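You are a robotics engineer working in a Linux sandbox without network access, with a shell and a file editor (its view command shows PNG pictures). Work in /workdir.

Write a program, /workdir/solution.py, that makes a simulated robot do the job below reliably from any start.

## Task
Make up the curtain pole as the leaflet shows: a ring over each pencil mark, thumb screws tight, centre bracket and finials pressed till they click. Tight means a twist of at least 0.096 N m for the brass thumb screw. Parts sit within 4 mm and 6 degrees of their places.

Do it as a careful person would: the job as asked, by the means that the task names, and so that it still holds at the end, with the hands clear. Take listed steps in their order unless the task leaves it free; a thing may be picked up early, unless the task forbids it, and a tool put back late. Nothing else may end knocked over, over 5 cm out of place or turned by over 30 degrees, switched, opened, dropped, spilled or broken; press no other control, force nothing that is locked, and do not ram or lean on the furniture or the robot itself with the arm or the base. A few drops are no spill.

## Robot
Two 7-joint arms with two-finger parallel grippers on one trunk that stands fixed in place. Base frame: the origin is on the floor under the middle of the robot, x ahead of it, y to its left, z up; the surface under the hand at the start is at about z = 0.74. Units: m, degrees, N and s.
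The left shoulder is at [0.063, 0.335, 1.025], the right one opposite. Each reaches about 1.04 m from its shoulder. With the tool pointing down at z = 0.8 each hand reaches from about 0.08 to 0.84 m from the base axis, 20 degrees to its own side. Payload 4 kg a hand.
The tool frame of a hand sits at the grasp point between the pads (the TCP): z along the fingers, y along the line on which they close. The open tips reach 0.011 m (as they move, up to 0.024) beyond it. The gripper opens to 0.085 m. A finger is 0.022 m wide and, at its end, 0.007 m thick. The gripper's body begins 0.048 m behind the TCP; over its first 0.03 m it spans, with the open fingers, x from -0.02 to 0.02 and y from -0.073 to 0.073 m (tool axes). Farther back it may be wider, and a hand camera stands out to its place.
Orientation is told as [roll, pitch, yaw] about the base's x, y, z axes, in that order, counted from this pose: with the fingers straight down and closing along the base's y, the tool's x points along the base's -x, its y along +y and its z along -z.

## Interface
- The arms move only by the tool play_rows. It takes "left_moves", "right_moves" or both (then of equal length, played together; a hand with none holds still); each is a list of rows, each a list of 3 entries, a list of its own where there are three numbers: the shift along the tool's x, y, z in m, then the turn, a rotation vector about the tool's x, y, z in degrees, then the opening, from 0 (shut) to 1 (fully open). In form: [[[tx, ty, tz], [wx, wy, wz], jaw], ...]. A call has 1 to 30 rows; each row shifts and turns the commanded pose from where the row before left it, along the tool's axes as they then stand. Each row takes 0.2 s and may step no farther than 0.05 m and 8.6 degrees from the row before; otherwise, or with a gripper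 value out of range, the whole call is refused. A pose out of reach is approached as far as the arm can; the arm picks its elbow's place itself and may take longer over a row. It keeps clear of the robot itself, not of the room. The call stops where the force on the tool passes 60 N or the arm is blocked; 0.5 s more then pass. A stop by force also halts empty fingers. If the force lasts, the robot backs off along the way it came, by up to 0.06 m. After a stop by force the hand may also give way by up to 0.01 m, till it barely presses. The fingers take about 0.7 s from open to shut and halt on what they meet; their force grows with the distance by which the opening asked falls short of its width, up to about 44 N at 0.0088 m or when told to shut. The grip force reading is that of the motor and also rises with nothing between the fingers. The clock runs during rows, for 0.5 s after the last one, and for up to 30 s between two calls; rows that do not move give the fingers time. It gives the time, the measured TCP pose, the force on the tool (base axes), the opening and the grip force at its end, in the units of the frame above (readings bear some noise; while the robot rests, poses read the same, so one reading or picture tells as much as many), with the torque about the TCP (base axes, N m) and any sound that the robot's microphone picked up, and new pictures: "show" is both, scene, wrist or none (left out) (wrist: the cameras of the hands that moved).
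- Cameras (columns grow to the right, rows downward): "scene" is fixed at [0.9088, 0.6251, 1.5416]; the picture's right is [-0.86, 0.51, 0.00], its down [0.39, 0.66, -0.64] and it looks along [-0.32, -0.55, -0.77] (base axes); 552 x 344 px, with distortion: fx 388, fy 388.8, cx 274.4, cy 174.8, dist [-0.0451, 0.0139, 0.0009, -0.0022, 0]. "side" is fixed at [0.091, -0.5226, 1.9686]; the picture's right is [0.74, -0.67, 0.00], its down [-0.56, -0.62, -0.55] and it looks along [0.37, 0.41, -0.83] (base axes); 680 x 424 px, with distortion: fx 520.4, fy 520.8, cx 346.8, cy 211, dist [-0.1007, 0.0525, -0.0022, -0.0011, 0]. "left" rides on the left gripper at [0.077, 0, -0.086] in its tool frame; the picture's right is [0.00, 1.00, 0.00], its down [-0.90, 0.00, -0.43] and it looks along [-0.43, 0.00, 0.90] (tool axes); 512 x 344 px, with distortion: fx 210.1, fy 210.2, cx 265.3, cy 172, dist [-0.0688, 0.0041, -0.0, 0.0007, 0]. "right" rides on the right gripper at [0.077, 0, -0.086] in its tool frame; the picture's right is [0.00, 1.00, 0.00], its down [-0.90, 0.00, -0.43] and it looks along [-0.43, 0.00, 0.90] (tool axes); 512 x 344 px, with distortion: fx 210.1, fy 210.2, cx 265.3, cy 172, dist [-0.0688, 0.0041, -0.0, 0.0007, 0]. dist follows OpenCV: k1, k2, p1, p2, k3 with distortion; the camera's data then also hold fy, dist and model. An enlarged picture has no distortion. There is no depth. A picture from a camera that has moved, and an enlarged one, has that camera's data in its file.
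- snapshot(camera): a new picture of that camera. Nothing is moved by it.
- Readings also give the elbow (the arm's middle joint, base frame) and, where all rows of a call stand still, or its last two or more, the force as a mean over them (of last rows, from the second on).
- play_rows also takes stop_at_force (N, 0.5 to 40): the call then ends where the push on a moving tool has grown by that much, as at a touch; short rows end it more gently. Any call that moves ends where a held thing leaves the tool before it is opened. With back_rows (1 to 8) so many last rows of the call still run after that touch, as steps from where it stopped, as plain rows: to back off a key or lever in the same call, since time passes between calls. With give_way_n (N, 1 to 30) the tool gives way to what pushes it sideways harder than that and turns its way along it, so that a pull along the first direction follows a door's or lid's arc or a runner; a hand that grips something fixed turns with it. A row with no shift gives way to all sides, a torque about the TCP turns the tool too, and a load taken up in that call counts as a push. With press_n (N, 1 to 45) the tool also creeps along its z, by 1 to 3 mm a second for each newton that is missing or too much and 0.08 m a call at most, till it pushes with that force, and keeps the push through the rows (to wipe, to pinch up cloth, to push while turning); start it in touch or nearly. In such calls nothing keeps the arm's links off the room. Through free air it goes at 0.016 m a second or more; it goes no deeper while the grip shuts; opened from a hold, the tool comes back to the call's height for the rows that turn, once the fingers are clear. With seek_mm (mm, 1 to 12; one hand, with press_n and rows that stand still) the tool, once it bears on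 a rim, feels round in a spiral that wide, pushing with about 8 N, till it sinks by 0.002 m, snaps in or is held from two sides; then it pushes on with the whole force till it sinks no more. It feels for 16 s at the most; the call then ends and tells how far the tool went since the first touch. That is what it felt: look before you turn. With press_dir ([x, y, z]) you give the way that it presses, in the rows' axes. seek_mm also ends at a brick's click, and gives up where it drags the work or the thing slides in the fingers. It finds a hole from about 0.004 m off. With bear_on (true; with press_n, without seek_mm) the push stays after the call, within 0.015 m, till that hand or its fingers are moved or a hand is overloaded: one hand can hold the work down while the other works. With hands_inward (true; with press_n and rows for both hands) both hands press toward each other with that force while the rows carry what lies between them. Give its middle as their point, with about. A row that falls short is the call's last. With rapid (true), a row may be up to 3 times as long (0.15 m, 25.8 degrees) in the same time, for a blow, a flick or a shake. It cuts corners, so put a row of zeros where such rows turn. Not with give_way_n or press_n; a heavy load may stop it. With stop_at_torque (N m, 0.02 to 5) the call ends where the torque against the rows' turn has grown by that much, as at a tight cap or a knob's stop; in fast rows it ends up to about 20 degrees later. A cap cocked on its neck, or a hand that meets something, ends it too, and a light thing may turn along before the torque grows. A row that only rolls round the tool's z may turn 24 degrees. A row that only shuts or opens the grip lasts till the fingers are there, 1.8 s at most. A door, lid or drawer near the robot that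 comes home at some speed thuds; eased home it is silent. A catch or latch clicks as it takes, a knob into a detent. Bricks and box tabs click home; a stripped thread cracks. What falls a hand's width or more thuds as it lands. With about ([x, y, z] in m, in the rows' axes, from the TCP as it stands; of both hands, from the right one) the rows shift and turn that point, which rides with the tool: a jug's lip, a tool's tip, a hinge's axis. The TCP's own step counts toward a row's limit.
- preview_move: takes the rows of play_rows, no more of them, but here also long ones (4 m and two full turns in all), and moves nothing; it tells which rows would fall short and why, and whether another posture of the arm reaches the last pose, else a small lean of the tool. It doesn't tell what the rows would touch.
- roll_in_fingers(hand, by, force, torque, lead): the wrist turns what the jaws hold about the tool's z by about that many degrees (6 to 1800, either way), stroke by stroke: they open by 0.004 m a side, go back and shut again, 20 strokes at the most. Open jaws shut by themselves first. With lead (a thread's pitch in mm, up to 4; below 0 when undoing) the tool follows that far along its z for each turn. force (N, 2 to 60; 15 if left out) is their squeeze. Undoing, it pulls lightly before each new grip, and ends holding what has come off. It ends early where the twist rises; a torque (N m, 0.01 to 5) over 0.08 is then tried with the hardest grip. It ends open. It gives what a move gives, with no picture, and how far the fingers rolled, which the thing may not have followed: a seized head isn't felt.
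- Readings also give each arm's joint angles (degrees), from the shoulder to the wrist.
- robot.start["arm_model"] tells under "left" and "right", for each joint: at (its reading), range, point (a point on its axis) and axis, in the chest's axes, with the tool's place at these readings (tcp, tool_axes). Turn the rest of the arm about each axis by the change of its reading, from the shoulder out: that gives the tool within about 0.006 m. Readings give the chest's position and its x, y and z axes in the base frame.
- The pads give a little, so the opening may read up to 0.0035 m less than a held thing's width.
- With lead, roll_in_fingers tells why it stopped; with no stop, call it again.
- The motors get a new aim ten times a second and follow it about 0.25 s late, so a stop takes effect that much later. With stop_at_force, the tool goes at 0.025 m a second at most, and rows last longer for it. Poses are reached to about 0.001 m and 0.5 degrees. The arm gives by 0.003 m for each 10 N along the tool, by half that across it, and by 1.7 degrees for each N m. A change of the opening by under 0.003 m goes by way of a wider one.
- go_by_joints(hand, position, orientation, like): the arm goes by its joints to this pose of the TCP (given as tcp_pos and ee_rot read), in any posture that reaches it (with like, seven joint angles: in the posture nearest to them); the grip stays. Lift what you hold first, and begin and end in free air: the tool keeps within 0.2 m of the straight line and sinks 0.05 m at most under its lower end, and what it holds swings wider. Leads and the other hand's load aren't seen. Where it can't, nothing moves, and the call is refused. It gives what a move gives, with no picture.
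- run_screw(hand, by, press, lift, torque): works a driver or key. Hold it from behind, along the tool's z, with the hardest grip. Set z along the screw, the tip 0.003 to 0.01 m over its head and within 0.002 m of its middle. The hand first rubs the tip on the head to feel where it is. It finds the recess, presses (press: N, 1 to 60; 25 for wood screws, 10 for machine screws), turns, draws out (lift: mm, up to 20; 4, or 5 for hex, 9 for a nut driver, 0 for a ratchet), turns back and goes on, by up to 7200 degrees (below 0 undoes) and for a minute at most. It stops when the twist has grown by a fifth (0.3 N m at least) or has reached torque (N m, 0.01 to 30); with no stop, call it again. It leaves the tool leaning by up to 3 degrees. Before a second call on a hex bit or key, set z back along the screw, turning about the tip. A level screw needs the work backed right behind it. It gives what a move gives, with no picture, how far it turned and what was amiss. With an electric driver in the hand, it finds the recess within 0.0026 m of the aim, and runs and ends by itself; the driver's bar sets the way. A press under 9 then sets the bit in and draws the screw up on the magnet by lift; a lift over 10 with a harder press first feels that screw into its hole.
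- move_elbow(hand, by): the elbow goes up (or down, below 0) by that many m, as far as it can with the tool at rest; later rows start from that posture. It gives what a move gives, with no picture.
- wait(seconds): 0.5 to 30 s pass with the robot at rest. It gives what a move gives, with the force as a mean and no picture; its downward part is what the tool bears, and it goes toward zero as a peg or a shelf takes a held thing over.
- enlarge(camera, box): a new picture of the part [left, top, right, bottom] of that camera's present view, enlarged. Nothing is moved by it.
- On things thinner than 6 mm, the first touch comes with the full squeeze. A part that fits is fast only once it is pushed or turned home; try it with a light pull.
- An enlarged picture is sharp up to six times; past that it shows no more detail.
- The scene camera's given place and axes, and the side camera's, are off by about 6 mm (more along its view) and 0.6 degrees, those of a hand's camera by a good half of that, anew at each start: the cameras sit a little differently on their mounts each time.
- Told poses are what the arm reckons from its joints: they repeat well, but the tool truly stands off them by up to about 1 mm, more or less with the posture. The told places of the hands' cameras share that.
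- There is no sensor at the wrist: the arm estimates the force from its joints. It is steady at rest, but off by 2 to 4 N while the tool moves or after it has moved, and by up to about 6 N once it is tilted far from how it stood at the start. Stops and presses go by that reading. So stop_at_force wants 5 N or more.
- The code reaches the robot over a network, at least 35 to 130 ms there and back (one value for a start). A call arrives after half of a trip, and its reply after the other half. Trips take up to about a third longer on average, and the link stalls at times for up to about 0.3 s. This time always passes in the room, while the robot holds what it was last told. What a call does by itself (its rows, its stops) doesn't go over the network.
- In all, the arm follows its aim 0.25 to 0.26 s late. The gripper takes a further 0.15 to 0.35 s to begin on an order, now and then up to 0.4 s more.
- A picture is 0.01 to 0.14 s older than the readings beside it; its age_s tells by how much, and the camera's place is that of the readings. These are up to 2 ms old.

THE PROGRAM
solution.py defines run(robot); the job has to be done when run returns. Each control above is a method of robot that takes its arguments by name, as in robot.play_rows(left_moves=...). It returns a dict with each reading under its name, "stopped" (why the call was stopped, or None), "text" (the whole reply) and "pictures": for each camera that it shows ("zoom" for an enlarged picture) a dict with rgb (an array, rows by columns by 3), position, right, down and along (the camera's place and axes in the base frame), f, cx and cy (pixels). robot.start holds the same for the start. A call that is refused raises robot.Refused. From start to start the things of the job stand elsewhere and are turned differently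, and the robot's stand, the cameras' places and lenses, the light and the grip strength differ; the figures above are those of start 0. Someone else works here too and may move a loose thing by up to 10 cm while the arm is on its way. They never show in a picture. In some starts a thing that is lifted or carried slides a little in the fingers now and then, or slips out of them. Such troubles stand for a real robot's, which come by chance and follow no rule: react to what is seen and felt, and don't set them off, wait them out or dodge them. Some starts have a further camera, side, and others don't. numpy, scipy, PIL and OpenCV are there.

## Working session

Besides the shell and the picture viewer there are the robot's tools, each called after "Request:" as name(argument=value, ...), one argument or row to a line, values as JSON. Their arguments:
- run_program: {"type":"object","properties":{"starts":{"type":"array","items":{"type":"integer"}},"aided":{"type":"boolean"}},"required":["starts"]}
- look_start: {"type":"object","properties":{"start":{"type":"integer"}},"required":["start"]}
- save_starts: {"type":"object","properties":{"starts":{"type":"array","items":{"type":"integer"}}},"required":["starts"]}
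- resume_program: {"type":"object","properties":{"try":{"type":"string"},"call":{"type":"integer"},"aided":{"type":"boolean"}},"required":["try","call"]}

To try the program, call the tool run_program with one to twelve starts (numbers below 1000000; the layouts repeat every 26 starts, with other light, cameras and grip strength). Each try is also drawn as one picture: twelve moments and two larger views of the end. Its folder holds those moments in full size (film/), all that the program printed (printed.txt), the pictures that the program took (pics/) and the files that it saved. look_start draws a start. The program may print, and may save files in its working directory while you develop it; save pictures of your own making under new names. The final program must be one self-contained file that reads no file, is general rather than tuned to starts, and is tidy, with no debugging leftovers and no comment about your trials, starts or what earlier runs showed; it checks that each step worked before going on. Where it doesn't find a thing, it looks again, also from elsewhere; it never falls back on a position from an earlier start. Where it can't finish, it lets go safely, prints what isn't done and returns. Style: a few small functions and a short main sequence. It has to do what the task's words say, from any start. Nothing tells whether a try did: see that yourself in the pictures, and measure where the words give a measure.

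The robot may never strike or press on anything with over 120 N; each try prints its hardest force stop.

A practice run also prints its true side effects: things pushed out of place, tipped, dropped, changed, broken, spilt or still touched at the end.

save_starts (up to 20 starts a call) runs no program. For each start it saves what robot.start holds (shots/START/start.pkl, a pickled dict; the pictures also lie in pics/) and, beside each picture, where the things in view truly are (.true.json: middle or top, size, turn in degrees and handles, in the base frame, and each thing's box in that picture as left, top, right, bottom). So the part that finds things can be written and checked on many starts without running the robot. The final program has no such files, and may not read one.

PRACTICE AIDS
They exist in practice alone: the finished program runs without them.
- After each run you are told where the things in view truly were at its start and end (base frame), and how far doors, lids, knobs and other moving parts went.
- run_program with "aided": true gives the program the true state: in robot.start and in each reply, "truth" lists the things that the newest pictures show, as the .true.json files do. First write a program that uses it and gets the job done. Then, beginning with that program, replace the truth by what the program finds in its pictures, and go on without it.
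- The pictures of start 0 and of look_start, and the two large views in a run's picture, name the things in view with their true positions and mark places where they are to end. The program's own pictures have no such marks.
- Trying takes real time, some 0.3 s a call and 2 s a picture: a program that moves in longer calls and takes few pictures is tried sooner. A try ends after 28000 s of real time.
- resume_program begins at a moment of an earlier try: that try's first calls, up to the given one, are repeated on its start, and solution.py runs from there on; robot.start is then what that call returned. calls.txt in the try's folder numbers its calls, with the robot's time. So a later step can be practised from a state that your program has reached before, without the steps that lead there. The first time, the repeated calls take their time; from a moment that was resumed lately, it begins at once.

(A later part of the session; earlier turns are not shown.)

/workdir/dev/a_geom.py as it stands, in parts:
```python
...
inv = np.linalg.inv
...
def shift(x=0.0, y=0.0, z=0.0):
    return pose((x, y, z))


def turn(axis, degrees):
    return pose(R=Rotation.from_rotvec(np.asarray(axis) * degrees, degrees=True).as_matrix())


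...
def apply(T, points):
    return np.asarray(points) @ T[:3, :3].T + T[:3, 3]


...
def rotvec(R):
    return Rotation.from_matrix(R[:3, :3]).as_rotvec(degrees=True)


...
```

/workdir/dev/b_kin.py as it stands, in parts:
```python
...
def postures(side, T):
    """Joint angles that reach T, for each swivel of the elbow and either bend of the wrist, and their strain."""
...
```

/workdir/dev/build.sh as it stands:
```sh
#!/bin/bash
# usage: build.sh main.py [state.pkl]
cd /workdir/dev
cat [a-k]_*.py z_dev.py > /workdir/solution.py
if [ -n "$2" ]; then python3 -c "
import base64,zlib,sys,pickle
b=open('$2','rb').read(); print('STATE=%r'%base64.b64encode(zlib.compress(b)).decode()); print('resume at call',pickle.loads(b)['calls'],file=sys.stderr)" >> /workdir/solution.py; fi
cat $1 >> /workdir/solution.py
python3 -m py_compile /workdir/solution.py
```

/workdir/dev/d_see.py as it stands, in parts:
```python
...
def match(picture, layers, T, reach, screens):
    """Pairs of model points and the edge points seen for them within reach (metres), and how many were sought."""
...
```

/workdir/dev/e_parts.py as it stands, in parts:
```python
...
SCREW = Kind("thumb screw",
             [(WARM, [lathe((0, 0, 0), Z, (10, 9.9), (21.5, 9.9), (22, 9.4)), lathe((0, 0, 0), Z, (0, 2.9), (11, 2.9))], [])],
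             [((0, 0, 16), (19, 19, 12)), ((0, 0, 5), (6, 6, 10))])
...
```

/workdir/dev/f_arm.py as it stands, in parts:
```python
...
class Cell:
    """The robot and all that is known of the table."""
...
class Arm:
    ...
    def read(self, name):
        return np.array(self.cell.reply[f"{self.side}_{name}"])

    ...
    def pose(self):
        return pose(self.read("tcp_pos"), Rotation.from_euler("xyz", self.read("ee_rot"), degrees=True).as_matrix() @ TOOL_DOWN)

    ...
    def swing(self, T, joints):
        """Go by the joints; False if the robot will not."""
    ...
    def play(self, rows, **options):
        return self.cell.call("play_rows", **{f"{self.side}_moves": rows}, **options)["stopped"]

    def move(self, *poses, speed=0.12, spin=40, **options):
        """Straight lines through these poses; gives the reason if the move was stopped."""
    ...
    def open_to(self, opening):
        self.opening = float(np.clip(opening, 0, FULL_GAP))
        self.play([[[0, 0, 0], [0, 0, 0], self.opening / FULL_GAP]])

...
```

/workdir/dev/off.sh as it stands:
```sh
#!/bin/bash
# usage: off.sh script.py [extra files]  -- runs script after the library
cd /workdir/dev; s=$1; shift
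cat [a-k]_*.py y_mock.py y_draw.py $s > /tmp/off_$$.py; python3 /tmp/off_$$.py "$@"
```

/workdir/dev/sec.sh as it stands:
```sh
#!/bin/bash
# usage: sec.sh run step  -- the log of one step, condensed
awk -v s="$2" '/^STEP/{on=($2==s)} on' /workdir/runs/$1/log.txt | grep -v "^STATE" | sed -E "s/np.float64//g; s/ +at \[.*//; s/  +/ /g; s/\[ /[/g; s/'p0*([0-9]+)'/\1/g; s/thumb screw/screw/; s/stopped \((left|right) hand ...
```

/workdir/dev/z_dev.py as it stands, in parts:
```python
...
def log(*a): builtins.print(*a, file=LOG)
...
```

```bash
cd /workdir/dev; ./sec.sh 029_start131 13 | head -70; cat v.py; cat y_draw.py
```

```text
STEP 13 left end bracket
 PLAN end bracket left grip 2 4.1 direct
 #780 1193.9 go r0 [0.6001 -0.3802 1.0397] [0.0 22.0 180.0] F [-0.7 -1.6 0.3] g 0.0129 0.1 [-25, 20, -26, 90, 10, 50, -2] 
 #781 1195.3 go l0 [0.58 0.3803 1.0487] [-0.1 22.0 -179.9] F [2.6 0.2 0.0] g 0.0129 0.1 [-28, 17, -27, 92, 9, 51, -1] 
 #782 1199.7 go l0 [0.7125 0.1033 0.9673] [-8.8 35.7 168.1] F [2.0 -1.4 1.2] g 0.0129 0.1 [11, 39, -27, 82, 57, 42, -56] 
 #783 1203.0 go l0 [0.6021 -0.3311 0.8193] [-0.2 55.1 152.3] F [2.1 -3.0 1.5] g 0.0129 0.1 [51, 68, -20, 62, 102, 37, -106] 
 #784 1204.5 pl l1 [0.6029 -0.3303 0.8201] [-0.3 55.1 151.9] F [3.34 -2.21 1.19] g 0.05 0.1 
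 fit end bracket [785] d=[0.89 0.34 -0.05] r=[0. -0.01 -5.08] q=1.00 n=159
 #786 1206.2 pl l1 [0.6029 -0.3303 0.8201] [-0.3 55.1 151.9] F [3.97 -2.99 0.13] g 0.028 0.1 
 #787 1207.6 pl l4 [0.6553 -0.356 0.7817] [0.3 54.7 147.4] F [2.6 -4.4 2.8] g 0.028 0.1 
 fit end bracket [788] d=[0.02 0.12 -0.04] r=[-0.02 0. -0.05] q=0.79 n=117
 #789 1208.7 pl l1 [0.6549 -0.3561 0.7817] [-0.3 54.8 147.1] F [5.5 -3.9 6.3] g 0.028 0.0 
 #790 1209.5 pl l1 [0.6555 -0.3567 0.7813] [0.0 54.7 147.0] F [3.4 -4.1 6.8] g 0.028 0.2 
 #791 1210.4 pl l1 [0.6553 -0.3562 0.7818] [0.6 54.9 147.6] F [5.5 -5.5 9.7] g 0.028 0.1 
 #792 1211.2 pl l1 [0.6548 -0.3561 0.7817] [0.6 54.8 147.6] F [5.3 -5.2 10.5] g 0.028 0.1 
 #793 1212.1 pl l1 [0.6549 -0.3559 0.7818] [-0.4 55.0 147.0] F [5.6 -6.0 10.8] g 0.028 0.0 
 #794 1213.3 pl l1 [0.6543 -0.356 0.782] [-0.6 55.0 146.5] F [4.84 -5.45 10.85] g 0.014 25.5 
 fit end bracket [795] d=[-0.23 0.22 -0.04] r=[-0.01 -0.01 -0.01] q=0.89 n=74
 #796 1215.8 pl l4 [0.6543 -0.3556 0.8315] [-0.8 55.6 146.3] F [2.5 -1.6 -0.9] g 0.014 26.3 
 REFUSED go_by_joints left [0.634 -0.356 0.99 ] [-1. 56. 146.] [45. 60. -34. 49. 81. 41. -67.] from [47.5, 72.3, -21.9, 49.9, 94.0, 29.3, -87.6] it found no way there; nothing moved
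 #797 1220.9 pl l17 [0.6777 -0.1336 0.988] [-0.2 55.6 163.0] F [2.3 -2.2 0.3] g 0.014 25.4 
 #798 1223.1 go l0 [0.7244 0.0875 0.9898] [0.0 55.2 179.1] F [2.0 -2.0 0.2] g 0.014 25.9 [4, 42, -44, 95, 105, 48, -106] 
 #799 1225.8 go l0 [0.7444 0.0873 0.8467] [0.0 55.1 179.1] F [1.8 -2.8 -0.8] g 0.014 25.5 [7, 58, -36, 96, 126, 50, -126] 
 fit end bracket [800] d=[-0.69 0.19 -0.35] r=[0.15 0.02 0.22] q=0.73 n=60
 fit end bracket [800] d=[-1.08 0.1 2.01] r=[0.34 1.76 0.56] q=0.90 n=58
 fit batten [801] d=[-0.94 1.05 -0.06] r=[0. -0. 0.04] q=0.89 n=209
 #802 1227.5 pl r1 [0.6004 -0.3801 1.0396] [0.0 22.0 180.0] F [0.53 -1.56 -0.17] g 0.0301 0.0 
 #803 1231.7 go r0 [0.6247 -0.3547 0.9741] [8.8 -41.5 -59.5] F [-1.3 -0.5 0.9] g 0.0301 0.1 [3, 29, -20, 100, 66, 53, 62] 
 #804 1236.5 go r0 [0.663 -0.0729 0.9905] [-70.0 2.4 88.3] F [-1.0 -0.6 0.4] g 0.0301 0.0 [29, 38, -17, 112, 122, 58, 127] 
 #805 1238.2 go r0 [0.683 -0.0725 0.8532] [-70.0 2.4 88.3] F [-1.2 -0.2 0.6] g 0.0301 0.0 [31, 57, -12, 109, 134, 66, 111] 
 fit half pole [806, 807] d=[-0.15 0.04 0.06] r=[0.57 -0. 0.14] q=0.92 n=294
 #808 1240.5 pl r3 [0.7385 -0.0745 0.8337] [-69.8 1.8 88.6] F [-0.7 -1.4 -0.2] g 0.0301 0.0 
 #809 1241.8 pl r1 [0.7385 -0.0744 0.8336] [-69.8 1.8 88.6] F [-0.79 -1.05 -0.21] g 0.0157 25.9 
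 #810 1243.4 pl r1 [0.7373 -0.0752 0.836] [-69.6 0.1 89.5] F [-1.3 -0.6 -3.1] g 0.0157 25.4 
 #811 1245.0 pl r1 [0.738 -0.0745 0.8356] [-69.7 0.1 89.4] F [-1.4 -1.6 -2.4] g 0.0157 25.5 
 #812 1245.8 pl r1 [0.7375 -0.0751 0.8354] [-69.7 0.1 89.4] F [-1.9 -0.6 -1.8] g 0.0157 25.8 
 fit half pole [813, 814] d=[-0.21 0.24 -0.19] r=[0.1 -0. 0.21] q=0.74 n=255
 #815 1247.3 pl l2 [0.7427 0.0893 0.812] [0.7 53.1 179.8] F [2.5 -0.1 -1.1] g 0.014 25.3 
 fit end bracket [816] d=[-0.56 0.07 -0.43] r=[0.05 -0.55 0.08] q=0.90 n=62
 fit end bracket [816] d=[-0.86 0.03 -0.01] r=[0.09 -0.84 0.15] q=0.89 n=61
 fit batten [817] d=[-0.67 -0.11 -0.08] r=[0. -0. 0.04] q=0.92 n=232
 #818 1248.6 pl l1 [0.7423 0.0729 0.8122] [0.7 53.9 179.8] F [-0.6 -1.8 0.8] g 0.014 25.4 
 fit end bracket [819] d=[-0.34 0.03 0.01] r=[0.02 -0.02 0.03] q=0.92 n=62
 fit end bracket [819] d=[-0.77 0.01 0.67] r=[0.06 -0.31 0.06] q=0.92 n=61
 fit batten [820] d=[0.09 0.11 -0.04] r=[0. -0. 0.01] q=0.95 n=155
 #821 1250.7 pl l5 {'stop_at_force': 6} [0.7432 0.0725 0.8085] [0.4 54.3 179.6] F [1.2 -1.1 4.7] g 0.014 25.5 
 #822 1253.5 pl l11 {'stop_at_force': 10} [0.7421 0.0323 0.8088] [0.0 53.9 179.5] F [0.0 4.5 3.9] g 0.014 25.6 
 fit batten [823] d=[0.28 -0.26 -0.11] r=[0. 0. -0.02] q=0.98 n=129
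 #824 1255.0 pl r1 [0.7375 -0.0746 0.8356] [-69.7 0.1 89.4] F [-1.25 -0.52 -0.03] g 0.0297 0.0 
 #825 1256.2 pl r3 [0.6809 -0.0742 0.8569] [-69.7 0.1 89.5] F [-1.3 -1.2 -0.9] g 0.0297 0.0 
 #826 1258.8 pl l1 [0.7422 0.0323 0.8088] [0.0 54.0 179.5] F [1.83 -0.57 1.94] g 0.0224 0.1 
 #827 1260.2 pl l3 [0.694 0.0331 0.8445] [0.0 54.0 179.5] F [1.7 -1.9 0.2] g 0.0224 0.0 
 fit batten [828] d=[0.55 -0.31 0.04] r=[-0. -0. 0.01] q=0.98 n=272
 fit end bracket [829] d=[0.04 0.34 0.03] r=[0.02 0.01 -0.04] q=0.44 n=91
 PLACE end bracket False 0.0 0.0
TROUBLE left end bracket the end bracket is not in its place ['fit_end_bracket:1722', 'check_place:1460']
 #830 1263.3 pl l6 {'stop_at_force': 15} [0.6665 0.0374 0.865] [-1.3 54.0 -180.0] F [2.7 -1.3 0.5] g 0.0224 0.1 stopped in row 6 (left hand): the force on the tool changed by as much as was asked (hand on the other arm); the commanded pose now lies on the row's line, as far along as the tool got {'stopped in row 6 (left hand)': "the force on the tool changed by as much as was asked (hand on the other arm); the commanded pose now lies on the row's line, as far along as the tool got"}
 #831 1265.9 pl r5 {'stop_at_force': 15} [0.6293 -0.0702 0.8775] [-69.7 -0.6 90.5] F [-1.5 -1.0 -0.4] g 0.0297 0.1 
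 #832 1269.7 go r0 [0.6087 -0.4179 0.9636] [5.3 -49.9 -60.8] F [-1.3 -0.3 0.6] g 0.0297 0.0 [-6, 33, -29, 106, 82, 63, 50] 
 #833 1273.6 go r0 [0.5799 -0.3804 1.0496] [0.3 22.1 -179.9] F [-0.9 -0.9 0.2] g 0.0297 0.1 [-42, 21, -48, 92, 21, 53, -11] 
 #834 1274.7 go r0 [0.5995 -0.3799 1.0396] [0.1 21.9 -179.9] F [-0.6 0.0 0.4] g 0.0297 0.0 [-37, 24, -44, 89, 21, 52, -11] 
 #835 1279.7 go l0 [0.6002 -0.02 1.0295] [-0.2 25.2 -179.9] F [2.5 0.0 -1.3] g 0.0224 0.0 [19, 40, -44, 68, 50, 70, -65] 
 #837 1282.4 go l0 [0.6002 0.1191 1.0301] [0.1 25.1 -179.9] F [1.2 0.9 0.0] g 0.0224 0.1 [2, 28, -40, 85, 39, 56, -52] 
 #839 1284.4 go l0 [0.6001 0.2591 1.0306] [0.0 25.2 180.0] F [1.1 -2.0 0.6] g 0.0224 0.0 [-22, 23, -45, 94, 32, 48, -34] 
 #841 1286.6 go l0 [0.6002 0.3992 1.0297] [0.0 25.1 180.0] F [2.3 -1.2 2.6] g 0.0224 0.1 [-43, 24, -48, 94, 23, 46, -11] 
 #843 1288.7 go l0 [0.6001 0.3804 1.0402] [0.1 21.9 -180.0] F [1.5 -1.5 -1.9] g 0.0224 0.0 [-38, 24, -45, 89, 21, 52, -11] 
 #844 1291.7 go r0 [0.5998 -0.1003 1.0303] [0.1 24.8 179.9] F [-0.8 -1.0 -0.1] g 0.0297 0.0 [4, 29, -40, 83, 40, 58, -54] 
 #846 1293.8 go r0 [0.6002 -0.2401 1.0302] [0.0 24.9 180.0] F [-1.0 -0.1 0.2] g 0.0297 0.2 [-21, 24, -47, 93, 35, 50, -38] 
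 #848 1295.9 go r0 [0.6003 -0.3806 1.0302] [0.0 24.9 180.0] F [-1.3 -0.1 0.2] g 0.0297 0.0 [-42, 24, -50, 94, 26, 47, -16] 
 #850 1298.0 go r0 [0.6003 -0.5202 1.03] [-0.1 24.9 179.9] F [-0.7 -0.4 -0.3] g 0.0297 0.1 [-58, 31, -53, 86, 24, 50, 3] 
# usage: off.sh v.py rundir [names...]  draws fits on pictures
import glob,os
run='/workdir/runs/'+sys.argv[1]; names=sys.argv[2:]
fits=pickle.load(open(run+'/fits.pkl','rb')) if os.path.exists(run+'/fits.pkl') else []
K={v.name:v for v in list(globals().values()) if isinstance(v,Kind)}
files=[f'{run}/p{int(n):04d}.pkl' for n in names] if names else sorted(glob.glob(run+'/p0*.pkl'))
ims=[]
for f in files:
    p=load(f); p.name=p.name[:-4]
    ims.append(draw(p,[(K[k].layers,T) for ps,k,T0,T in fits if p.name in ps]))
sc=float(os.environ.get('S',1))
if sc!=1: ims=[cv2.resize(i,None,fx=sc,fy=sc,interpolation=cv2.INTER_AREA) for i in ims]
sheet(ims,int(os.environ.get('C',3)),'/workdir/pics/m2.png')
def fake(): return types.SimpleNamespace(camera=CAMERA_AS_TOLD.copy(),gap=0.085)
def load(f,arm=None):
    d=pickle.load(open(f,'rb'))
    if d['rgb'].ndim<3: d['rgb']=cv2.imdecode(d['rgb'],1)
    if arm is None:
        arm=fake(); arm.camera=d.get('camera',arm.camera)
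    arm.gap=d.get('gap',0.085); p=Picture(d,arm); p.name=f.split('/')[-1]; p.d=d; return p
def draw(p,items=(),scale=1,blind=False,gamma=0.7,dot=8):
    im=cv2.resize((255*(p.rgb/255)**gamma).astype('u1'),None,fx=scale,fy=scale,interpolation=cv2.INTER_CUBIC)
    if blind:
        cs,_=cv2.findContours(p.blind,cv2.RETR_LIST,cv2.CHAIN_APPROX_NONE); cv2.drawContours(im,[(c*scale).astype(int) for c in cs],-1,(0,128,255),1)
    for layers,T in items:
        pts,n,c=outline(p,layers,T,6.0)
        for u in p.pixels(apply(p.view@T,pts)): cv2.circle(im,tuple(np.round(((u+0.5)*scale-0.5)*16).astype(int)),dot,(0,255,0),-1,cv2.LINE_AA,4)
    cv2.putText(im,getattr(p,'name',''),(4,14),0,0.5,(255,0,255),1)
    return im
def sheet(ims,cols=2,out='/workdir/pics/m.png'):
    h=max(i.shape[0] for i in ims);w=max(i.shape[1] for i in ims)
    M=np.zeros((h*((len(ims)+cols-1)//cols),w*cols,3),'u1')
    for k,i in enumerate(ims): M[k//cols*h:k//cols*h+i.shape[0],k%cols*w:k%cols*w+i.shape[1]]=i
    cv2.imwrite(out,M[...,::-1])
K={v.name:v for v in list(globals().values()) if isinstance(v,Kind)}
def cell_at(run,n):
    """mock cell in the state of a saved picture"""
    import re
    p=load(f'/workdir/runs/{run}/p{int(n):04d}.pkl'); d=p.d; c=mock_cell(int(re.findall(r'start(\d+)',run)[0])%26)
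    c.things=[Thing(K[k],T) for k,T,_ in d['things']]; c.batten=next((t for t in c.things if t.kind is BATTEN),None)
    a=c.arms[d['side']]; c.robot._set(a.side,d['T'],d['q']); c.robot._set(a.other.side,d['other_T'],d['other_q']); c.robot.r[a.side+'_finger_gap']=d['gap']; c.reply.update(c.robot.r)
    for x in c.arms.values(): x.aim=x.pose
    a.camera=d['camera']; a.opening=d['gap']; p.arm=a; c.__dict__.update(d.get('bounds',{}))
    for t,(k,T,cc) in zip(c.things,d['things']):
        if cc=='batten': t.ride(c.batten)
        elif cc=='hand': t.ride(min(c.arms.values(),key=lambda x:apart(x.pose,T)[0]))
    return c,a,p
```

```bash
cd /workdir/dev; S=0.9 C=3 ./off.sh v.py 029_start134 126 127 130 131 136 143 144 153 157; cp /workdir/pics/m2.png /workdir/pics/m134.png; S=0.9 C=3 ./off.sh v.py 029_start131 785 788 819 823 828 829
```

```text
(no output)
```

View /workdir/pics/m134.png

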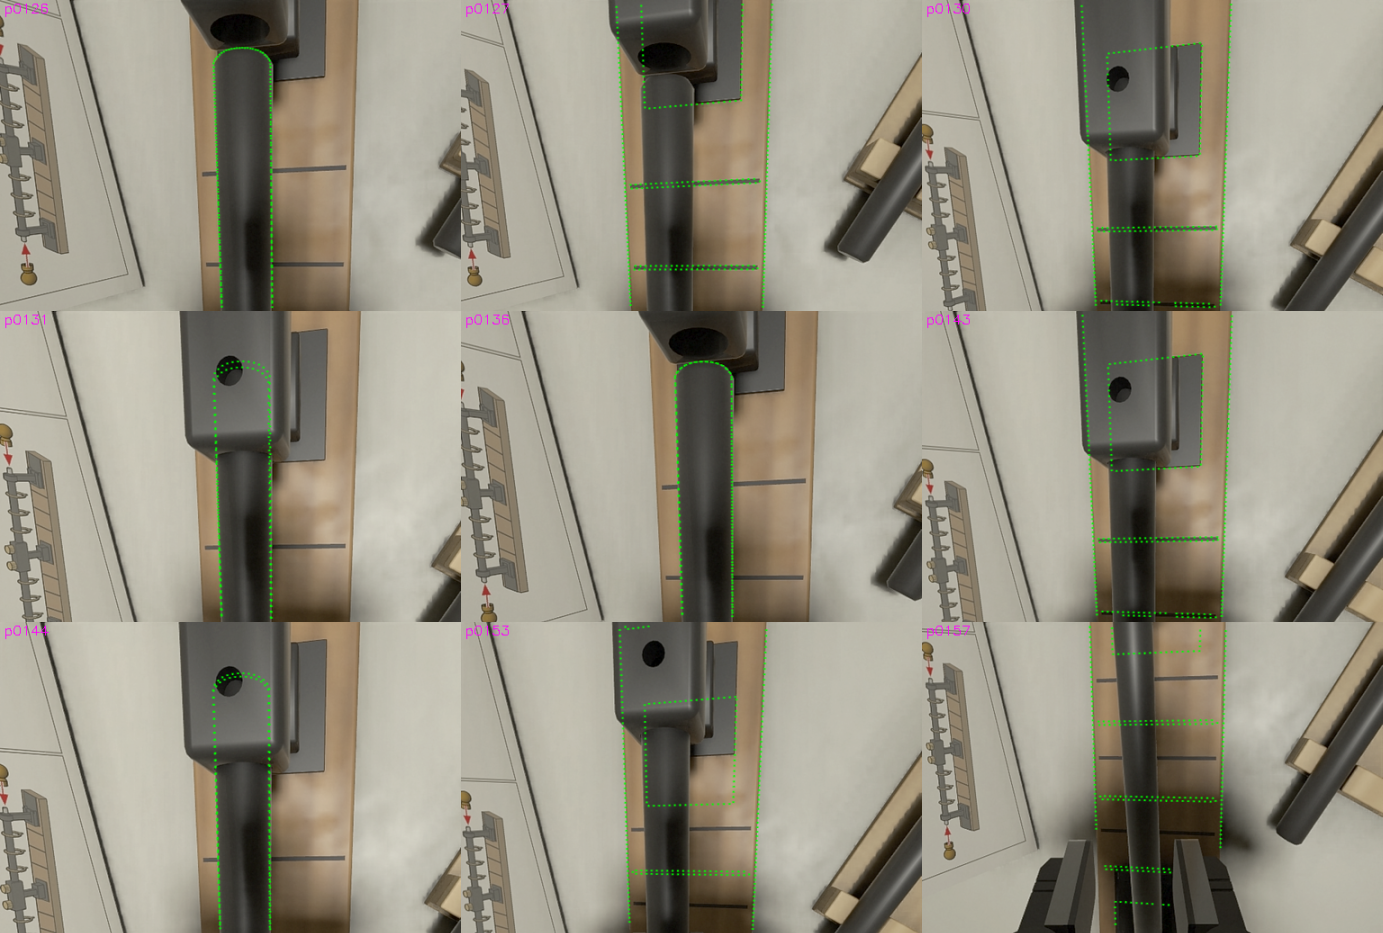

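View /workdir/pics/m2.png

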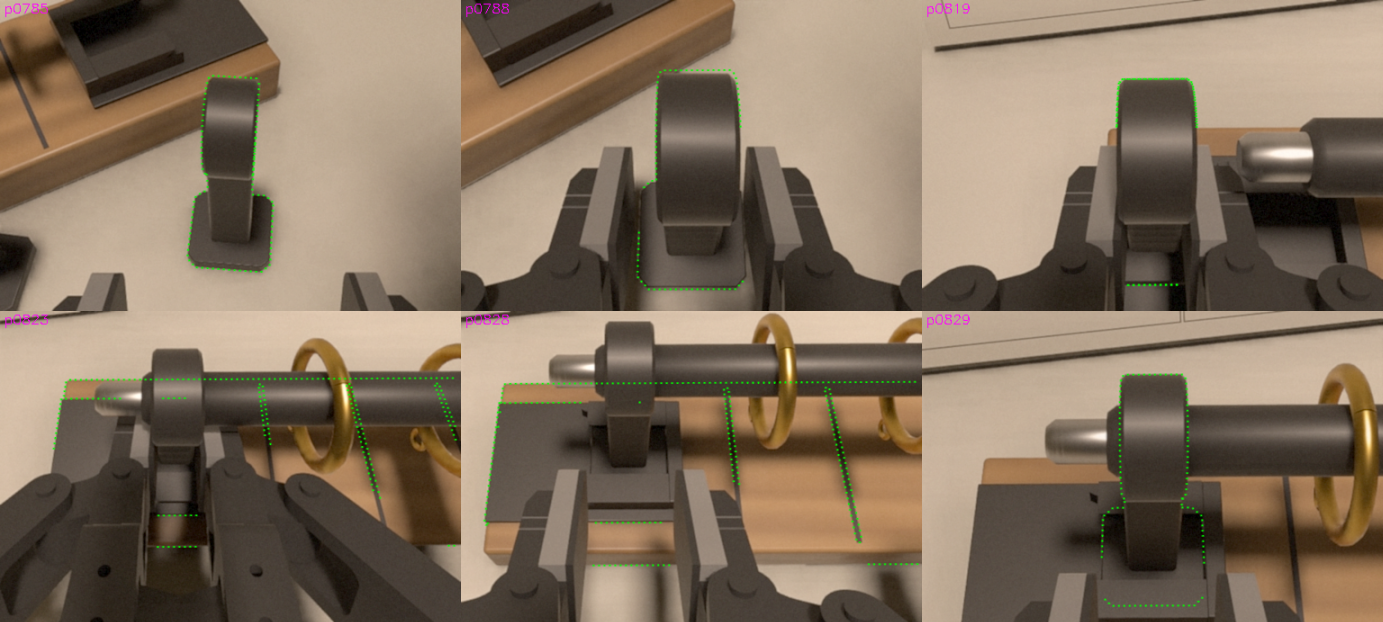

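```bash
cd /workdir/dev; ./sec.sh 029_start131 5 | sed -n '22,110p' | cut -c1-150
```

```text
 fit screw [176] d=[-0.69 0.12 0.05] r=[-0.15 2.2 -0.11] q=1.00 n=79
 fit batten [177] d=[0.27 0.03 0.09] r=[-0. -0. 0.01] q=1.00 n=194
 #178 314.7 pl r1 [0.7652 -0.147 0.8898] [0.2 44.5 165.6] F [-1.0 0.4 -0.4] g 0.0196 26.2 
 #179 315.6 pl r1 [0.7651 -0.1467 0.8897] [0.2 44.5 165.6] F [-1.0 0.4 0.5] g 0.0196 25.9 
 #180 316.4 pl r1 [0.7644 -0.1462 0.8907] [-0.1 44.0 165.3] F [-0.3 -0.2 -0.6] g 0.0196 25.7 
 #181 317.3 pl r1 [0.7653 -0.1472 0.8907] [-0.1 44.1 165.3] F [-0.7 -0.3 -0.3] g 0.0196 26.0 
 #182 319.8 pl r8 {'stop_at_force': 5} [0.765 -0.1471 0.8806] [-0.1 44.1 165.3] F [-0.6 0.4 0.0] g 0.0196 25.6 stopped in row 8 (right hand): the forc
 screw rests at -0.6384878046445108
 #183 321.8 pl r7 [0.7685 -0.1418 0.8805] [0.7 44.4 125.9] F [-2.0 -1.1 4.2] g 0.0196 26.0 
 #184 323.5 pl r1 [0.7684 -0.1419 0.8804] [0.6 44.4 126.0] F [-0.11 -0.08 0.32] g 0.0276 0.0 
 #185 324.8 pl r3 [0.744 -0.1072 0.9228] [0.5 44.4 126.0] F [-0.5 0.2 0.1] g 0.0276 0.0 
 #186 326.3 go r0 [0.7242 -0.1069 0.9902] [0.5 44.4 125.9] F [-1.6 0.2 0.5] g 0.0276 0.1 [40, 58, 12, 38, 34, 84, -91] 
 #187 329.2 go r0 [0.7467 -0.1829 0.922] [4.7 23.2 165.7] F [-0.5 0.3 -0.3] g 0.0276 0.0 [12, 49, -16, 61, 34, 59, -51] 
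 #188 332.1 go r0 [0.7187 -0.1667 0.9899] [0.1 35.1 -154.1] F [-0.7 -0.1 -0.8] g 0.0276 0.1 [-15, 39, -43, 83, 34, 34, -10] 
 #189 333.3 go r0 [0.7387 -0.166 0.9243] [-0.1 35.0 -154.2] F [-1.2 -0.6 -1.4] g 0.0276 0.0 [-13, 46, -40, 84, 41, 28, -15] 
 #190 334.3 pl r1 [0.7387 -0.1659 0.9242] [0.0 35.0 -154.1] F [-1.32 -1.2 -1.29] g 0.0343 0.0 
 fit batten [191] d=[-0.52 -0.65 -0.05] r=[-0. 0. -0.] q=1.00 n=337
 fit screw [192] d=[0.62 0.13 -0. ] r=[0. -0. -0.] q=0.74 n=113
 #193 335.9 pl r3 [0.7706 -0.1517 0.8749] [0.0 35.0 -154.1] F [-0.5 -1.1 0.2] g 0.0343 0.2 
 fit screw [194] d=[0.21 0.29 0. ] r=[-0. 0. 0.] q=1.00 n=140
 #195 337.0 pl r1 [0.7694 -0.1512 0.8758] [0.0 35.1 -154.1] F [-1.0 -0.1 -1.2] g 0.0343 0.1 
 #196 337.9 pl r1 [0.7703 -0.152 0.8758] [0.0 35.0 -154.1] F [-0.4 0.8 0.3] g 0.0343 0.0 
 #197 338.7 pl r1 [0.7695 -0.151 0.8746] [-0.1 35.1 -154.1] F [0.1 0.5 -0.4] g 0.0343 0.0 
 #198 339.6 pl r1 [0.7702 -0.1519 0.8759] [0.0 35.1 -154.1] F [-0.5 -0.3 -0.7] g 0.0343 0.0 
 #199 340.8 pl r1 [0.77 -0.1516 0.876] [-0.1 35.1 -153.7] F [-1.56 0.43 -0.17] g 0.0199 26.2 
 #200 343.5 pl r10 [0.7714 -0.1459 0.8762] [0.1 35.2 125.9] F [-0.3 -2.4 2.6] g 0.0199 25.5 
 #201 346.9 pl r11 [0.7694 -0.1514 0.8755] [0.0 35.1 -153.9] F [-0.6 -0.3 -1.5] g 0.0283 0.0 
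 #202 348.4 pl r1 [0.7696 -0.1518 0.8754] [-0.1 35.1 -153.9] F [-1.11 -0.51 -0.64] g 0.0196 25.7 
 #203 351.0 pl r10 [0.7709 -0.1454 0.8757] [0.0 35.0 125.7] F [2.0 -1.3 0.4] g 0.0196 26.4 
 #204 354.4 pl r11 [0.7685 -0.1508 0.8758] [0.0 35.1 -154.0] F [-0.8 -0.6 -0.7] g 0.0283 0.1 
 #205 355.7 pl r1 [0.769 -0.1517 0.8757] [0.0 35.0 -154.1] F [-0.12 -0.68 0.74] g 0.0199 25.7 
 #206 358.4 pl r10 [0.7705 -0.1449 0.8757] [-0.2 35.3 125.7] F [1.3 -2.7 1.5] g 0.0199 25.9 
 #207 361.8 pl r11 [0.7682 -0.151 0.8755] [0.3 35.0 -153.6] F [-0.4 0.5 -1.0] g 0.0276 0.1 
 #208 363.0 pl r1 [0.7683 -0.1518 0.8755] [0.2 35.0 -153.7] F [0.1 -1.35 -1.24] g 0.0196 25.9 
 #209 365.7 pl r10 [0.7688 -0.1445 0.8759] [-0.3 35.1 125.8] F [2.9 -1.3 -0.6] g 0.0196 26.1 
 #210 368.9 pl r11 [0.7668 -0.1517 0.8758] [0.3 35.1 -154.0] F [-0.4 -1.1 -1.0] g 0.0276 0.1 
 fit screw [211] d=[-1.12 0.54 0. ] r=[-0. -0. 0.] q=0.99 n=138
 #212 369.9 pl r1 [0.7654 -0.1499 0.8754] [0.1 35.1 -154.1] F [-0.8 0.0 -0.3] g 0.0276 0.0 
 #213 370.8 pl r1 [0.768 -0.1508 0.8753] [0.1 35.1 -154.1] F [-1.2 0.4 -0.6] g 0.0276 0.1 
 #214 371.6 pl r1 [0.7678 -0.1509 0.8752] [0.2 35.1 -153.6] F [-0.3 0.0 -0.1] g 0.0276 0.1 
 #215 372.5 pl r1 [0.7692 -0.1507 0.875] [-0.5 34.8 -154.4] F [-0.6 -0.1 -1.2] g 0.0276 0.0 
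 #216 374.0 pl r1 [0.7693 -0.151 0.8752] [-0.4 34.9 -154.4] F [-0.35 -0.36 -0.84] g 0.0199 25.7 
 #217 376.6 pl r10 [0.7703 -0.1455 0.8754] [0.0 34.7 126.1] F [-1.1 -2.7 -0.7] g 0.0199 25.3 
 #218 380.0 pl r11 [0.7686 -0.1514 0.8752] [0.1 34.8 -153.9] F [-0.9 -1.1 -0.9] g 0.0283 0.0 
 #219 381.3 pl r1 [0.7685 -0.1509 0.8753] [-0.1 34.8 -154.0] F [-0.96 0.11 -0.92] g 0.0196 26.0 
 #220 383.9 pl r10 [0.7699 -0.1452 0.8751] [0.0 35.1 125.9] F [0.2 -1.4 0.1] g 0.0196 25.5 
 #221 387.2 pl r11 [0.7667 -0.1491 0.8762] [0.1 35.1 -153.7] F [-1.6 0.6 -1.2] g 0.0276 0.0 
 #222 388.4 pl r1 [0.7676 -0.1512 0.8754] [0.1 34.9 -153.8] F [-0.92 -0.61 -0.92] g 0.0199 25.9 
 #223 391.2 pl r10 [0.769 -0.1445 0.8757] [0.0 35.0 126.1] F [2.6 -1.4 0.8] g 0.0199 25.7 
 #224 394.4 pl r11 [0.7666 -0.1494 0.8762] [0.2 35.1 -153.7] F [-0.2 -0.8 -0.9] g 0.0276 0.0 
 #225 395.7 pl r1 [0.7665 -0.1516 0.8753] [0.1 35.1 -153.9] F [-0.83 -1.17 -0.45] g 0.0196 25.6 
 #226 398.3 pl r10 [0.7677 -0.1437 0.8753] [-0.3 34.9 125.8] F [4.0 0.9 0.2] g 0.0196 26.0 
 #227 402.3 pl r11 [0.7652 -0.1501 0.8755] [0.1 34.7 -153.9] F [0.4 1.6 -1.3] g 0.0276 0.2 
 fit screw [228] d=[-0.58 0.3 0. ] r=[-0. 0. 0.] q=1.00 n=125
 #229 404.1 pl r1 [0.7652 -0.15 0.8756] [0.1 34.7 -153.9] F [-0.2 0.3 -0.7] g 0.0276 0.1 
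 #230 405.0 pl r1 [0.7664 -0.1501 0.8751] [-0.2 35.2 -154.1] F [-0.5 -0.5 -0.8] g 0.0276 0.0 
 #231 405.8 pl r1 [0.7678 -0.1503 0.8753] [-0.2 35.2 -154.1] F [-0.8 0.8 -1.3] g 0.0276 0.0 
 #232 406.7 pl r1 [0.7686 -0.1507 0.875] [0.0 34.7 -153.9] F [-1.7 -0.4 -0.6] g 0.0276 0.0 
 #233 407.9 pl r1 [0.7686 -0.1506 0.8752] [0.0 34.7 -153.9] F [-1.46 -0.38 -0.47] g 0.0199 25.6 
 #234 410.6 pl r10 [0.7694 -0.1451 0.8752] [0.0 34.8 125.7] F [-1.3 -3.8 -0.3] g 0.0199 25.5 
 #235 414.0 pl r11 [0.7673 -0.1503 0.8752] [-0.3 35.3 -154.2] F [0.1 -0.9 -1.3] g 0.0276 0.1 
 #236 415.5 pl r1 [0.7677 -0.1508 0.8753] [-0.2 35.4 -154.3] F [-0.37 -0.52 -1.68] g 0.0199 26.0 
 #237 418.1 pl r10 [0.769 -0.1449 0.8756] [-0.4 35.1 125.9] F [0.3 -2.4 3.6] g 0.0199 25.9 
 #238 422.1 pl r11 [0.7666 -0.1498 0.8745] [0.0 35.1 -153.9] F [-0.6 -0.4 -1.6] g 0.0276 0.1 
 #239 423.4 pl r1 [0.7665 -0.1508 0.8746] [0.1 35.1 -153.8] F [-0.8 -0.96 -1.62] g 0.0199 25.4 
 #240 426.1 pl r10 [0.768 -0.144 0.8748] [-0.2 35.2 125.7] F [1.8 -2.4 0.5] g 0.0199 26.4 
 #241 429.9 pl r11 [0.7658 -0.1486 0.8746] [-0.3 35.2 -154.1] F [-0.6 0.0 -0.9] g 0.0276 0.1 
 #242 431.3 pl r1 [0.7664 -0.1509 0.8753] [-0.1 35.3 -154.1] F [0.46 -1.81 -0.93] g 0.0199 26.5 
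 #243 434.0 pl r10 [0.7677 -0.1437 0.8757] [-0.5 35.2 125.7] F [2.5 -2.1 0.6] g 0.0199 25.5 
 #244 437.6 pl r11 [0.7649 -0.1486 0.875] [0.0 35.3 -154.0] F [0.5 0.1 -0.6] g 0.0276 0.1 
 fit screw [245] d=[-1.2 0.43 0. ] r=[-0. -0. 0.] q=0.99 n=120
 #246 438.6 pl r1 [0.764 -0.1476 0.8748] [-0.2 35.3 -154.2] F [0.1 -0.7 -0.3] g 0.0276 0.1 
 #247 439.5 pl r1 [0.7648 -0.1502 0.8751] [-0.2 35.3 -154.2] F [-1.4 0.3 -1.1] g 0.0276 0.0 
 #248 441.1 pl r1 [0.7667 -0.1512 0.8754] [0.1 34.8 -154.0] F [0.2 -0.4 -0.1] g 0.0276 0.1 
 #249 442.0 pl r1 [0.7673 -0.15 0.8752] [0.1 34.8 -154.0] F [-0.4 -0.1 -1.6] g 0.0276 0.1 
 #250 443.2 pl r1 [0.7672 -0.1502 0.8765] [0.0 34.8 -153.5] F [-0.07 0.12 -0.99] g 0.0196 25.6 
 #251 446.0 pl r10 [0.7679 -0.1453 0.8765] [-0.1 35.1 125.8] F [1.8 0.5 1.7] g 0.0196 26.4 
 #252 450.0 pl r11 [0.7658 -0.1503 0.8756] [-0.1 34.9 -154.1] F [-0.7 0.0 -1.0] g 0.0276 0.0 
 #253 451.4 pl r1 [0.7661 -0.1511 0.8757] [0.0 34.9 -154.1] F [-0.46 -0.6 -1.11] g 0.0199 25.7 
 #254 454.1 pl r10 [0.7675 -0.1451 0.876] [0.0 35.0 126.1] F [2.1 -2.7 1.4] g 0.0199 25.8 
 #255 457.3 pl r11 [0.7646 -0.1501 0.876] [0.3 35.1 -153.6] F [0.2 0.3 -1.5] g 0.0276 0.0 
 #256 458.8 pl r1 [0.7654 -0.1512 0.8754] [0.1 35.2 -153.8] F [0.3 -1.21 -0.84] g 0.0196 25.8 
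 #257 461.5 pl r10 [0.7665 -0.1444 0.8759] [-0.1 35.1 125.9] F [1.3 -1.4 1.7] g 0.0196 25.9 
 #258 464.9 pl r11 [0.7642 -0.1504 0.8752] [0.2 35.0 -153.6] F [-1.2 -0.4 -1.3] g 0.0276 0.1 
 #259 466.1 pl r1 [0.7643 -0.1515 0.8757] [0.1 35.1 -153.7] F [-0.58 -1.66 -0.44] g 0.0199 25.8 
 #260 468.8 pl r10 [0.7661 -0.1436 0.876] [-0.1 35.1 125.9] F [1.8 -0.8 1.6] g 0.0199 25.9 
 #261 472.6 pl r11 [0.7626 -0.1506 0.8761] [0.2 34.7 -153.8] F [-0.5 -1.0 -0.2] g 0.0283 0.1 
 fit screw [262] d=[-1. -0.45 0. ] r=[0. -0. 0.] q=1.00 n=124
 #263 473.7 pl r1 [0.7625 -0.1508 0.8757] [0.1 34.7 -153.9] F [-0.6 0.0 0.0] g 0.0283 0.1 
```

```bash
cd /workdir/dev; grep -E "^STATE|^END" ../runs/029_start130/log.txt | tr '\n' ';' | sed 's/STATE//g'; echo; cat > m_10.py <<'E'
@guarded
def run(robot):
    cell=Cell(robot); arm=cell.arms['right']; arm.opening=0.028
    grip=SCREW.grips[2]; base=shift(0.775,-0.149,0.95)
    tools=[base@turn(Z,-14+a)@grip.pose for a in np.linspace(40,-40,11)]
    q,s=postures('right',tools[0]); arm.swing(tools[0],q[np.argmin(s)])
    arm.open_to(0.028)
    def rep(tag): log(tag, np.round((arm.pose[:3,3]-tools[0][:3,3])*1000,1), np.round(rotvec(arm.pose@inv(tools[0])),1), arm.read('joint angles'))
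    rep('start')
    for k in range(5):
        arm.move(*tools[1:],spin=45); arm.move(*tools[-2::-1],spin=45); rep('plain')
    arm.swing(tools[0],q[np.argmin(s)]); rep('again')
    axis=tools[0][:3,:3].T@Z; about=apply(inv(tools[0]),base[:3,3]).tolist()
    for k in range(5):
        for sg in (-1,1): arm.play([[[0,0,0],(axis*8*sg).tolist(),0.028/0.085]]*10,about=about)
        rep('about')
    arm.swing(tools[0],q[np.argmin(s)]); rep('again')
    for k in range(5):
        arm.play([[[0,0,0],(axis*-8).tolist(),0.028/0.085]]*10+[[[0,0,0],(axis*8).tolist(),0.028/0.085]]*10,about=about)
        rep('about1')
    arm.swing(tools[0],q[np.argmin(s)]); rep('again')
    for k in range(4):
        arm.move(shift(y=-0.04)@tools[0]); arm.move(tools[0]); rep('line')
    T=shift(-0.2,-0.1,0.05)@tools[0]@turn(Z,-60)
    arm.move(T); log('far',np.round((arm.pose[:3,3]-T[:3,3])*1000,1), np.round(rotvec(arm.pose@inv(T)),1))
    arm.move(tools[0]); rep('back')
    log(cell.reply['text'])
E
./build.sh m_10.py
```

```text
 0 call 0 time 0.0 real 0; 1 call 65 time 160.9 real 171; 2 call 85 time 195.4 real 208; 3 call 115 time 226.2 real 240; 4 call 144 time 255.1 real 267; 5 call 174 time 285.9 real 295; 6 call 404 time 602.5 real 622; 7 call 597 time 888.0 real 985; 8 call 622 time 912.8 real 1016; 9 call 645 time 934.8 real 1045; 10 call 672 time 959.4 real 1076; 11 call 698 time 987.7 real 1113; 12 call 728 time 1016.9 real 1148; 13 call 759 time 1048.9 real 1186; 14 call 808 time 1117.0 real 1270; 15 call 861 time 1186.8 real 1356; braced1 call 887 time 1228.3 real 1399; 16 call 908 time 1241.8 real 1428; braced-1 call 933 time 1296.2 real 1478; 17 call 950 time 1307.1 real 1500;END real 1509 calls 955 pics 228;
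```

Request:
run_program(
  starts=[131],
)

```text
start 131: the program ran to its end; ended at 108 s after 40 calls; force stops 0; side effects: none; picture: runs/030_start131/film.png
truly, at the start (base frame, m): oak batten middle [0.775, -0.169, 0.758], turned 91.0 degrees; half pole middle [0.62, -0.084, 0.764], turned -173.0 degrees; end bracket middle [0.665, -0.363, 0.779], turned 57.0 degrees; half pole middle [0.672, -0.083, 0.764], turned -173.0 degrees; end bracket middle [0.692, -0.276, 0.779], turned -36.0 degrees; brass curtain ring middle [0.562, 0.263, 0.778], turned -87.0 degrees; brass curtain ring middle [0.564, 0.229, 0.778], turned -87.0 degrees; brass curtain ring middle [0.565, 0.194, 0.778], turned -87.0 degrees; brass curtain ring middle [0.567, 0.161, 0.778], turned -87.0 degrees; brass curtain ring middle [0.568, 0.127, 0.778], turned -87.0 degrees; brass curtain ring middle [0.57, 0.093, 0.778], turned -87.0 degrees; centre bracket middle [0.658, -0.52, 0.781], turned -145.0 degrees; brass thumb screw middle [0.524, 0.323, 0.751], turned -86.0 degrees; brass ball finial middle [0.569, -0.293, 0.765], turned 135.0 degrees; brass thumb screw middle [0.757, 0.204, 0.751], turned 111.0 degrees; brass ball finial middle [0.571, -0.41, 0.765], turned -113.0 degrees
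truly, at the end (base frame, m): oak batten middle [0.775, -0.169, 0.758], turned 91.0 degrees; half pole middle [0.62, -0.084, 0.764], turned -173.0 degrees; end bracket middle [0.665, -0.363, 0.779], turned 57.0 degrees; half pole middle [0.672, -0.083, 0.764], turned -173.0 degrees; end bracket middle [0.692, -0.276, 0.779], turned -36.0 degrees; brass curtain ring middle [0.562, 0.263, 0.778], turned -87.0 degrees; brass curtain ring middle [0.564, 0.229, 0.778], turned -87.0 degrees; brass curtain ring middle [0.565, 0.194, 0.778], turned -87.0 degrees; brass curtain ring middle [0.567, 0.161, 0.778], turned -87.0 degrees; brass curtain ring middle [0.568, 0.127, 0.778], turned -87.0 degrees; brass curtain ring middle [0.57, 0.093, 0.778], turned -87.0 degrees; centre bracket middle [0.658, -0.52, 0.781], turned -145.0 degrees; brass thumb screw middle [0.524, 0.323, 0.751], turned -86.0 degrees; brass ball finial middle [0.569, -0.293, 0.765], turned 135.0 degrees; brass thumb screw middle [0.757, 0.204, 0.751], turned 111.0 degrees; brass ball finial middle [0.571, -0.41, 0.765], turned -113.0 degrees
```

```bash
cd /workdir/dev; grep -v "^  #" ../runs/030_start131/log.txt | cut -c1-400
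```

```text
start [-0.5 -0.  -0. ] [-0.2  0.1 -0. ] [  2.5  40.3 -15.   70.8   2.3  35.9  13.4]
plain [-1.2  0.1  0.4] [-0.  -0.1  0. ] [  3.5  39.8 -12.8  71.4  -0.7  35.3  15.6]
plain [-1.6  0.5  0.5] [-0.1 -0.1 -0.2] [  3.   39.9 -14.2  71.2   1.5  35.6  13.7]
plain [-2.8  1.2  0.5] [ 0.1 -0.2 -0.1] [  2.6  39.8 -14.9  71.8   1.9  35.1  13.6]
plain [-3.7  2.6  1.3] [-0.1 -0.3  0. ] [  2.3  39.7 -15.7  71.9   3.   35.1  12.8]
plain [-4.6  0.7  0.2] [ 0.  -0.1 -0.1] [  3.1  39.5 -13.8  72.2   0.5  34.9  14.5]
again [0.4 0.2 0.6] [ 0.1 -0.1 -0.1] [  3.   40.1 -13.8  70.9   0.5  35.7  14.6]
about [ 0.  -0.6  0.4] [-0.1  0.1 -0.2] [  3.5  40.  -13.   70.9  -0.1  35.8  15. ]
about [-0.3 -0.7  0.1] [-0.  -0.1  0. ] [  3.5  39.9 -12.7  71.1  -0.7  35.5  15.6]
about [ 0.  -0.3 -0.1] [-0.   0.1 -0.1] [  3.3  40.1 -13.3  70.8   0.1  35.9  14.9]
about [0.3 0.1 0.8] [-0.1  0.2 -0.1] [  4.4  39.9 -11.2  70.7  -2.2  36.1  16.5]
about [-0.3 -0.1  0.5] [-0.1  0.1 -0.1] [  3.4  40.  -13.2  70.9   0.1  35.9  14.9]
again [-0.4  0.2  0.2] [-0.   0.1 -0.1] [  3.3  40.1 -13.3  70.8   0.   35.9  14.9]
about1 [-0.7  0.3  0.4] [ 0.1 -0.1 -0.1] [  2.3  40.2 -15.3  71.    2.2  35.6  13.4]
about1 [0.4 0.7 0.6] [-0.1 -0.1 -0.1] [  2.2  40.3 -15.8  70.8   3.3  35.8  12.7]
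about1 [-0.1  0.4  0.6] [-0.3 -0.  -0.1] [  1.9  40.4 -16.4  70.7   4.3  35.9  12. ]
about1 [-0.1 -0.  -0. ] [-0.  -0.1 -0.2] [  1.4  40.4 -17.   71.    4.4  35.5  11.9]
about1 [0.6 0.1 0.7] [ 0.1 -0.1 -0.1] [  3.1  40.1 -13.6  70.8   0.1  35.8  14.9]
again [0.5 0.3 0.4] [ 0.1  0.1 -0.1] [  3.1  40.2 -13.6  70.8   0.1  35.8  14.9]
line [ 0.  -0.8 -0.2] [ 0.1  0.1 -0.2] [  3.1  40.1 -13.5  70.9   0.1  35.8  14.9]
line [-0.1 -0.4 -0.3] [ 0.1  0.1 -0.2] [  3.1  40.1 -13.5  70.9   0.1  35.7  14.9]
line [ 0.  -0.9 -0.3] [ 0.1  0.  -0.2] [  3.1  40.1 -13.5  71.    0.   35.7  14.9]
line [ 0.1 -0.2  0.5] [ 0.1  0.1 -0.1] [  3.1  40.1 -13.6  70.8   0.   35.8  15. ]
far [-0.4  0.6 -0.5] [-0.1 -0.1 -0.1]
back [0.2 0.4 0.2] [-0.   0.1  0.1] [  3.1  40.2 -13.6  70.7   0.1  36.   15.1]
time_s: 107.5
left_tcp_pos: [0.4983, 0.2167, 1.0499]
left_ee_rot: [0.0, 0.0, 0.0]
left_wrist_force: [0.0, -1.6, 0.6]
left_ft_torque: [0.01, -0.07, 0.1]
left_finger_gap: 0.0851
left_grip_force: 0.1
left_joint angles: [-3.8, 22.5, -27.2, 80.3, 10.2, 79.6, 156.5]
left_elbow: [0.2169, 0.3461, 1.4151]
right_tcp_pos: [0.7708, -0.1508, 0.9879]
right_ee_rot: [0.0, 34.9, -153.9]
right_wrist_force: [-0.8, 0.2, -0.8]
right_ft_torque: [-0.05, -0.25, -0.2]
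right_finger_gap: 0.0283
right_grip_force: 0.1
right_joint angles: [3.1, 40.2, -13.6, 70.7, 0.1, 36.0, 15.1]
right_elbow: [0.3298, -0.321, 1.3469]
right joints allow a turn about the tool's z of: [230.0, -200.0]
chest position: [0.0001, -0.0001, 1.0248]
chest axes: [[1.0, 0.0, 0.0], [0.0, 1.0, 0.0], [0.0, 0.0, 1.0]]
END real 81 calls 40 pics 0
```

```bash
cd /workdir/dev; python3 - <<'E'
import re,glob,collections,numpy as np
Q=collections.defaultdict(list)
for f in sorted(glob.glob('../runs/029_*/log.txt')):
    step=None
    for l in open(f):
        if l.startswith('STEP'): step=int(l.split()[1]); name=' '.join(w for w in l.split()[2:] if w not in('left','right','1','2','3'))
        m=re.match(r"\s+fit (.+?) \[('p\d+')\] d=.* q=([\d.]+) n=(\d+)",l)
        if m and step>0: Q[(name,m[1])].append((float(m[3]),int(m[4])))
for k,v in Q.items():
    q=np.sort([a for a,b in v]); print(k,len(v),'low',q[:6],'med',np.median(q),'nmin',min(b for a,b in v))
E
grep -h "flute" ../runs/029_*/log.txt | awk '{printf "%s ",$2} $3==2{print ""}'; echo; grep -h "PLACE" ../runs/029_*/log.txt | awk '{printf "%s; ", $0}' | sed 's/ *PLACE//g'; echo; grep -ih "side effects\|dropped" ../runs/029_*/printed.txt; ls ../runs/029_start138 | grep -v "^p0\|^state"
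```

```text
('making room', 'end bracket') 5 low [0.7  0.83 0.9  0.91 0.91] med 0.9 nmin 94
('centre bracket', 'centre bracket') 46 low [0.75 0.76 0.77 0.8  0.81 0.81] med 0.95 nmin 218
('centre bracket', 'batten') 19 low [0.98 0.99 0.99 1.   1.   1.  ] med 1.0 nmin 219
('half pole', 'half pole') 82 low [0.39 0.6  0.64 0.68 0.7  0.7 ] med 0.91 nmin 56
('half pole', 'batten') 34 low [0.55 0.67 0.81 0.85 0.94 0.95] med 1.0 nmin 189
('thumb screw', 'thumb screw') 182 low [0.24 0.74 0.75 0.79 0.8  0.87] med 1.0 nmin 72
('thumb screw', 'batten') 21 low [0.95 0.97 0.97 0.98 0.98 0.98] med 0.99 nmin 71
('ring', 'ring') 79 low [0.73 0.74 0.79 0.8  0.81 0.83] med 0.96 nmin 87
('ring', 'batten') 37 low [0.29 0.89 0.9  0.9  0.91 0.91] med 0.99 nmin 85
('ring', 'half pole') 12 low [0.6  0.69 0.72 0.72 0.72 0.72] med 0.725 nmin 151
('end bracket', 'end bracket') 30 low [0.34 0.44 0.63 0.64 0.66 0.73] med 0.89 nmin 58
('end bracket', 'batten') 15 low [0.71 0.75 0.82 0.84 0.87 0.89] med 0.91 nmin 129
('finial', 'finial') 16 low [0.78 0.78 0.81 0.83 0.86 0.86] med 0.925 nmin 127
('finial', 'batten') 8 low [0.92 0.94 0.95 0.96 0.98 0.99] med 0.97 nmin 119
184 175 183 186 189 111 219 357 0 
166 183 158 169 272 69 349 
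181 180 179 184 218 95 3 357 
168 179 178 182 181 332 184 1 1 
186 183 187 180 194 210 359 2 
192 183 184 182 176 177 176 182 169 187 178 180 189 168 181 197 182 183 189 187 191 182 185 181 182 185 183 173 169 178 
 centre bracket True 0.8 0.2; ring True 0.9 0.9; ring True 2.2 0.4; ring True 1.9 1.0; ring True 0.9 0.7; ring True 0.7 1.6; ring True 0.7 2.2; end bracket True 1.7 0.1; end bracket True 0.6 0.1; finial True 1.0 0.1; finial True 2.4 0.4; centre bracket True 1.0 1.0; ring True 1.2 0.9; ring True 1.4 0.2; ring True 1.1 0.2; ring True 0.7 0.8; ring True 1.0 1.3; ring True 0.9 1.2; end bracket False 0.0 0.0; centre bracket True 0.3 0.3; centre bracket True 0.8 0.6; 
calls.txt
film
film.png
fits.pkl
log.txt
pics
printed.txt
solution.py
```

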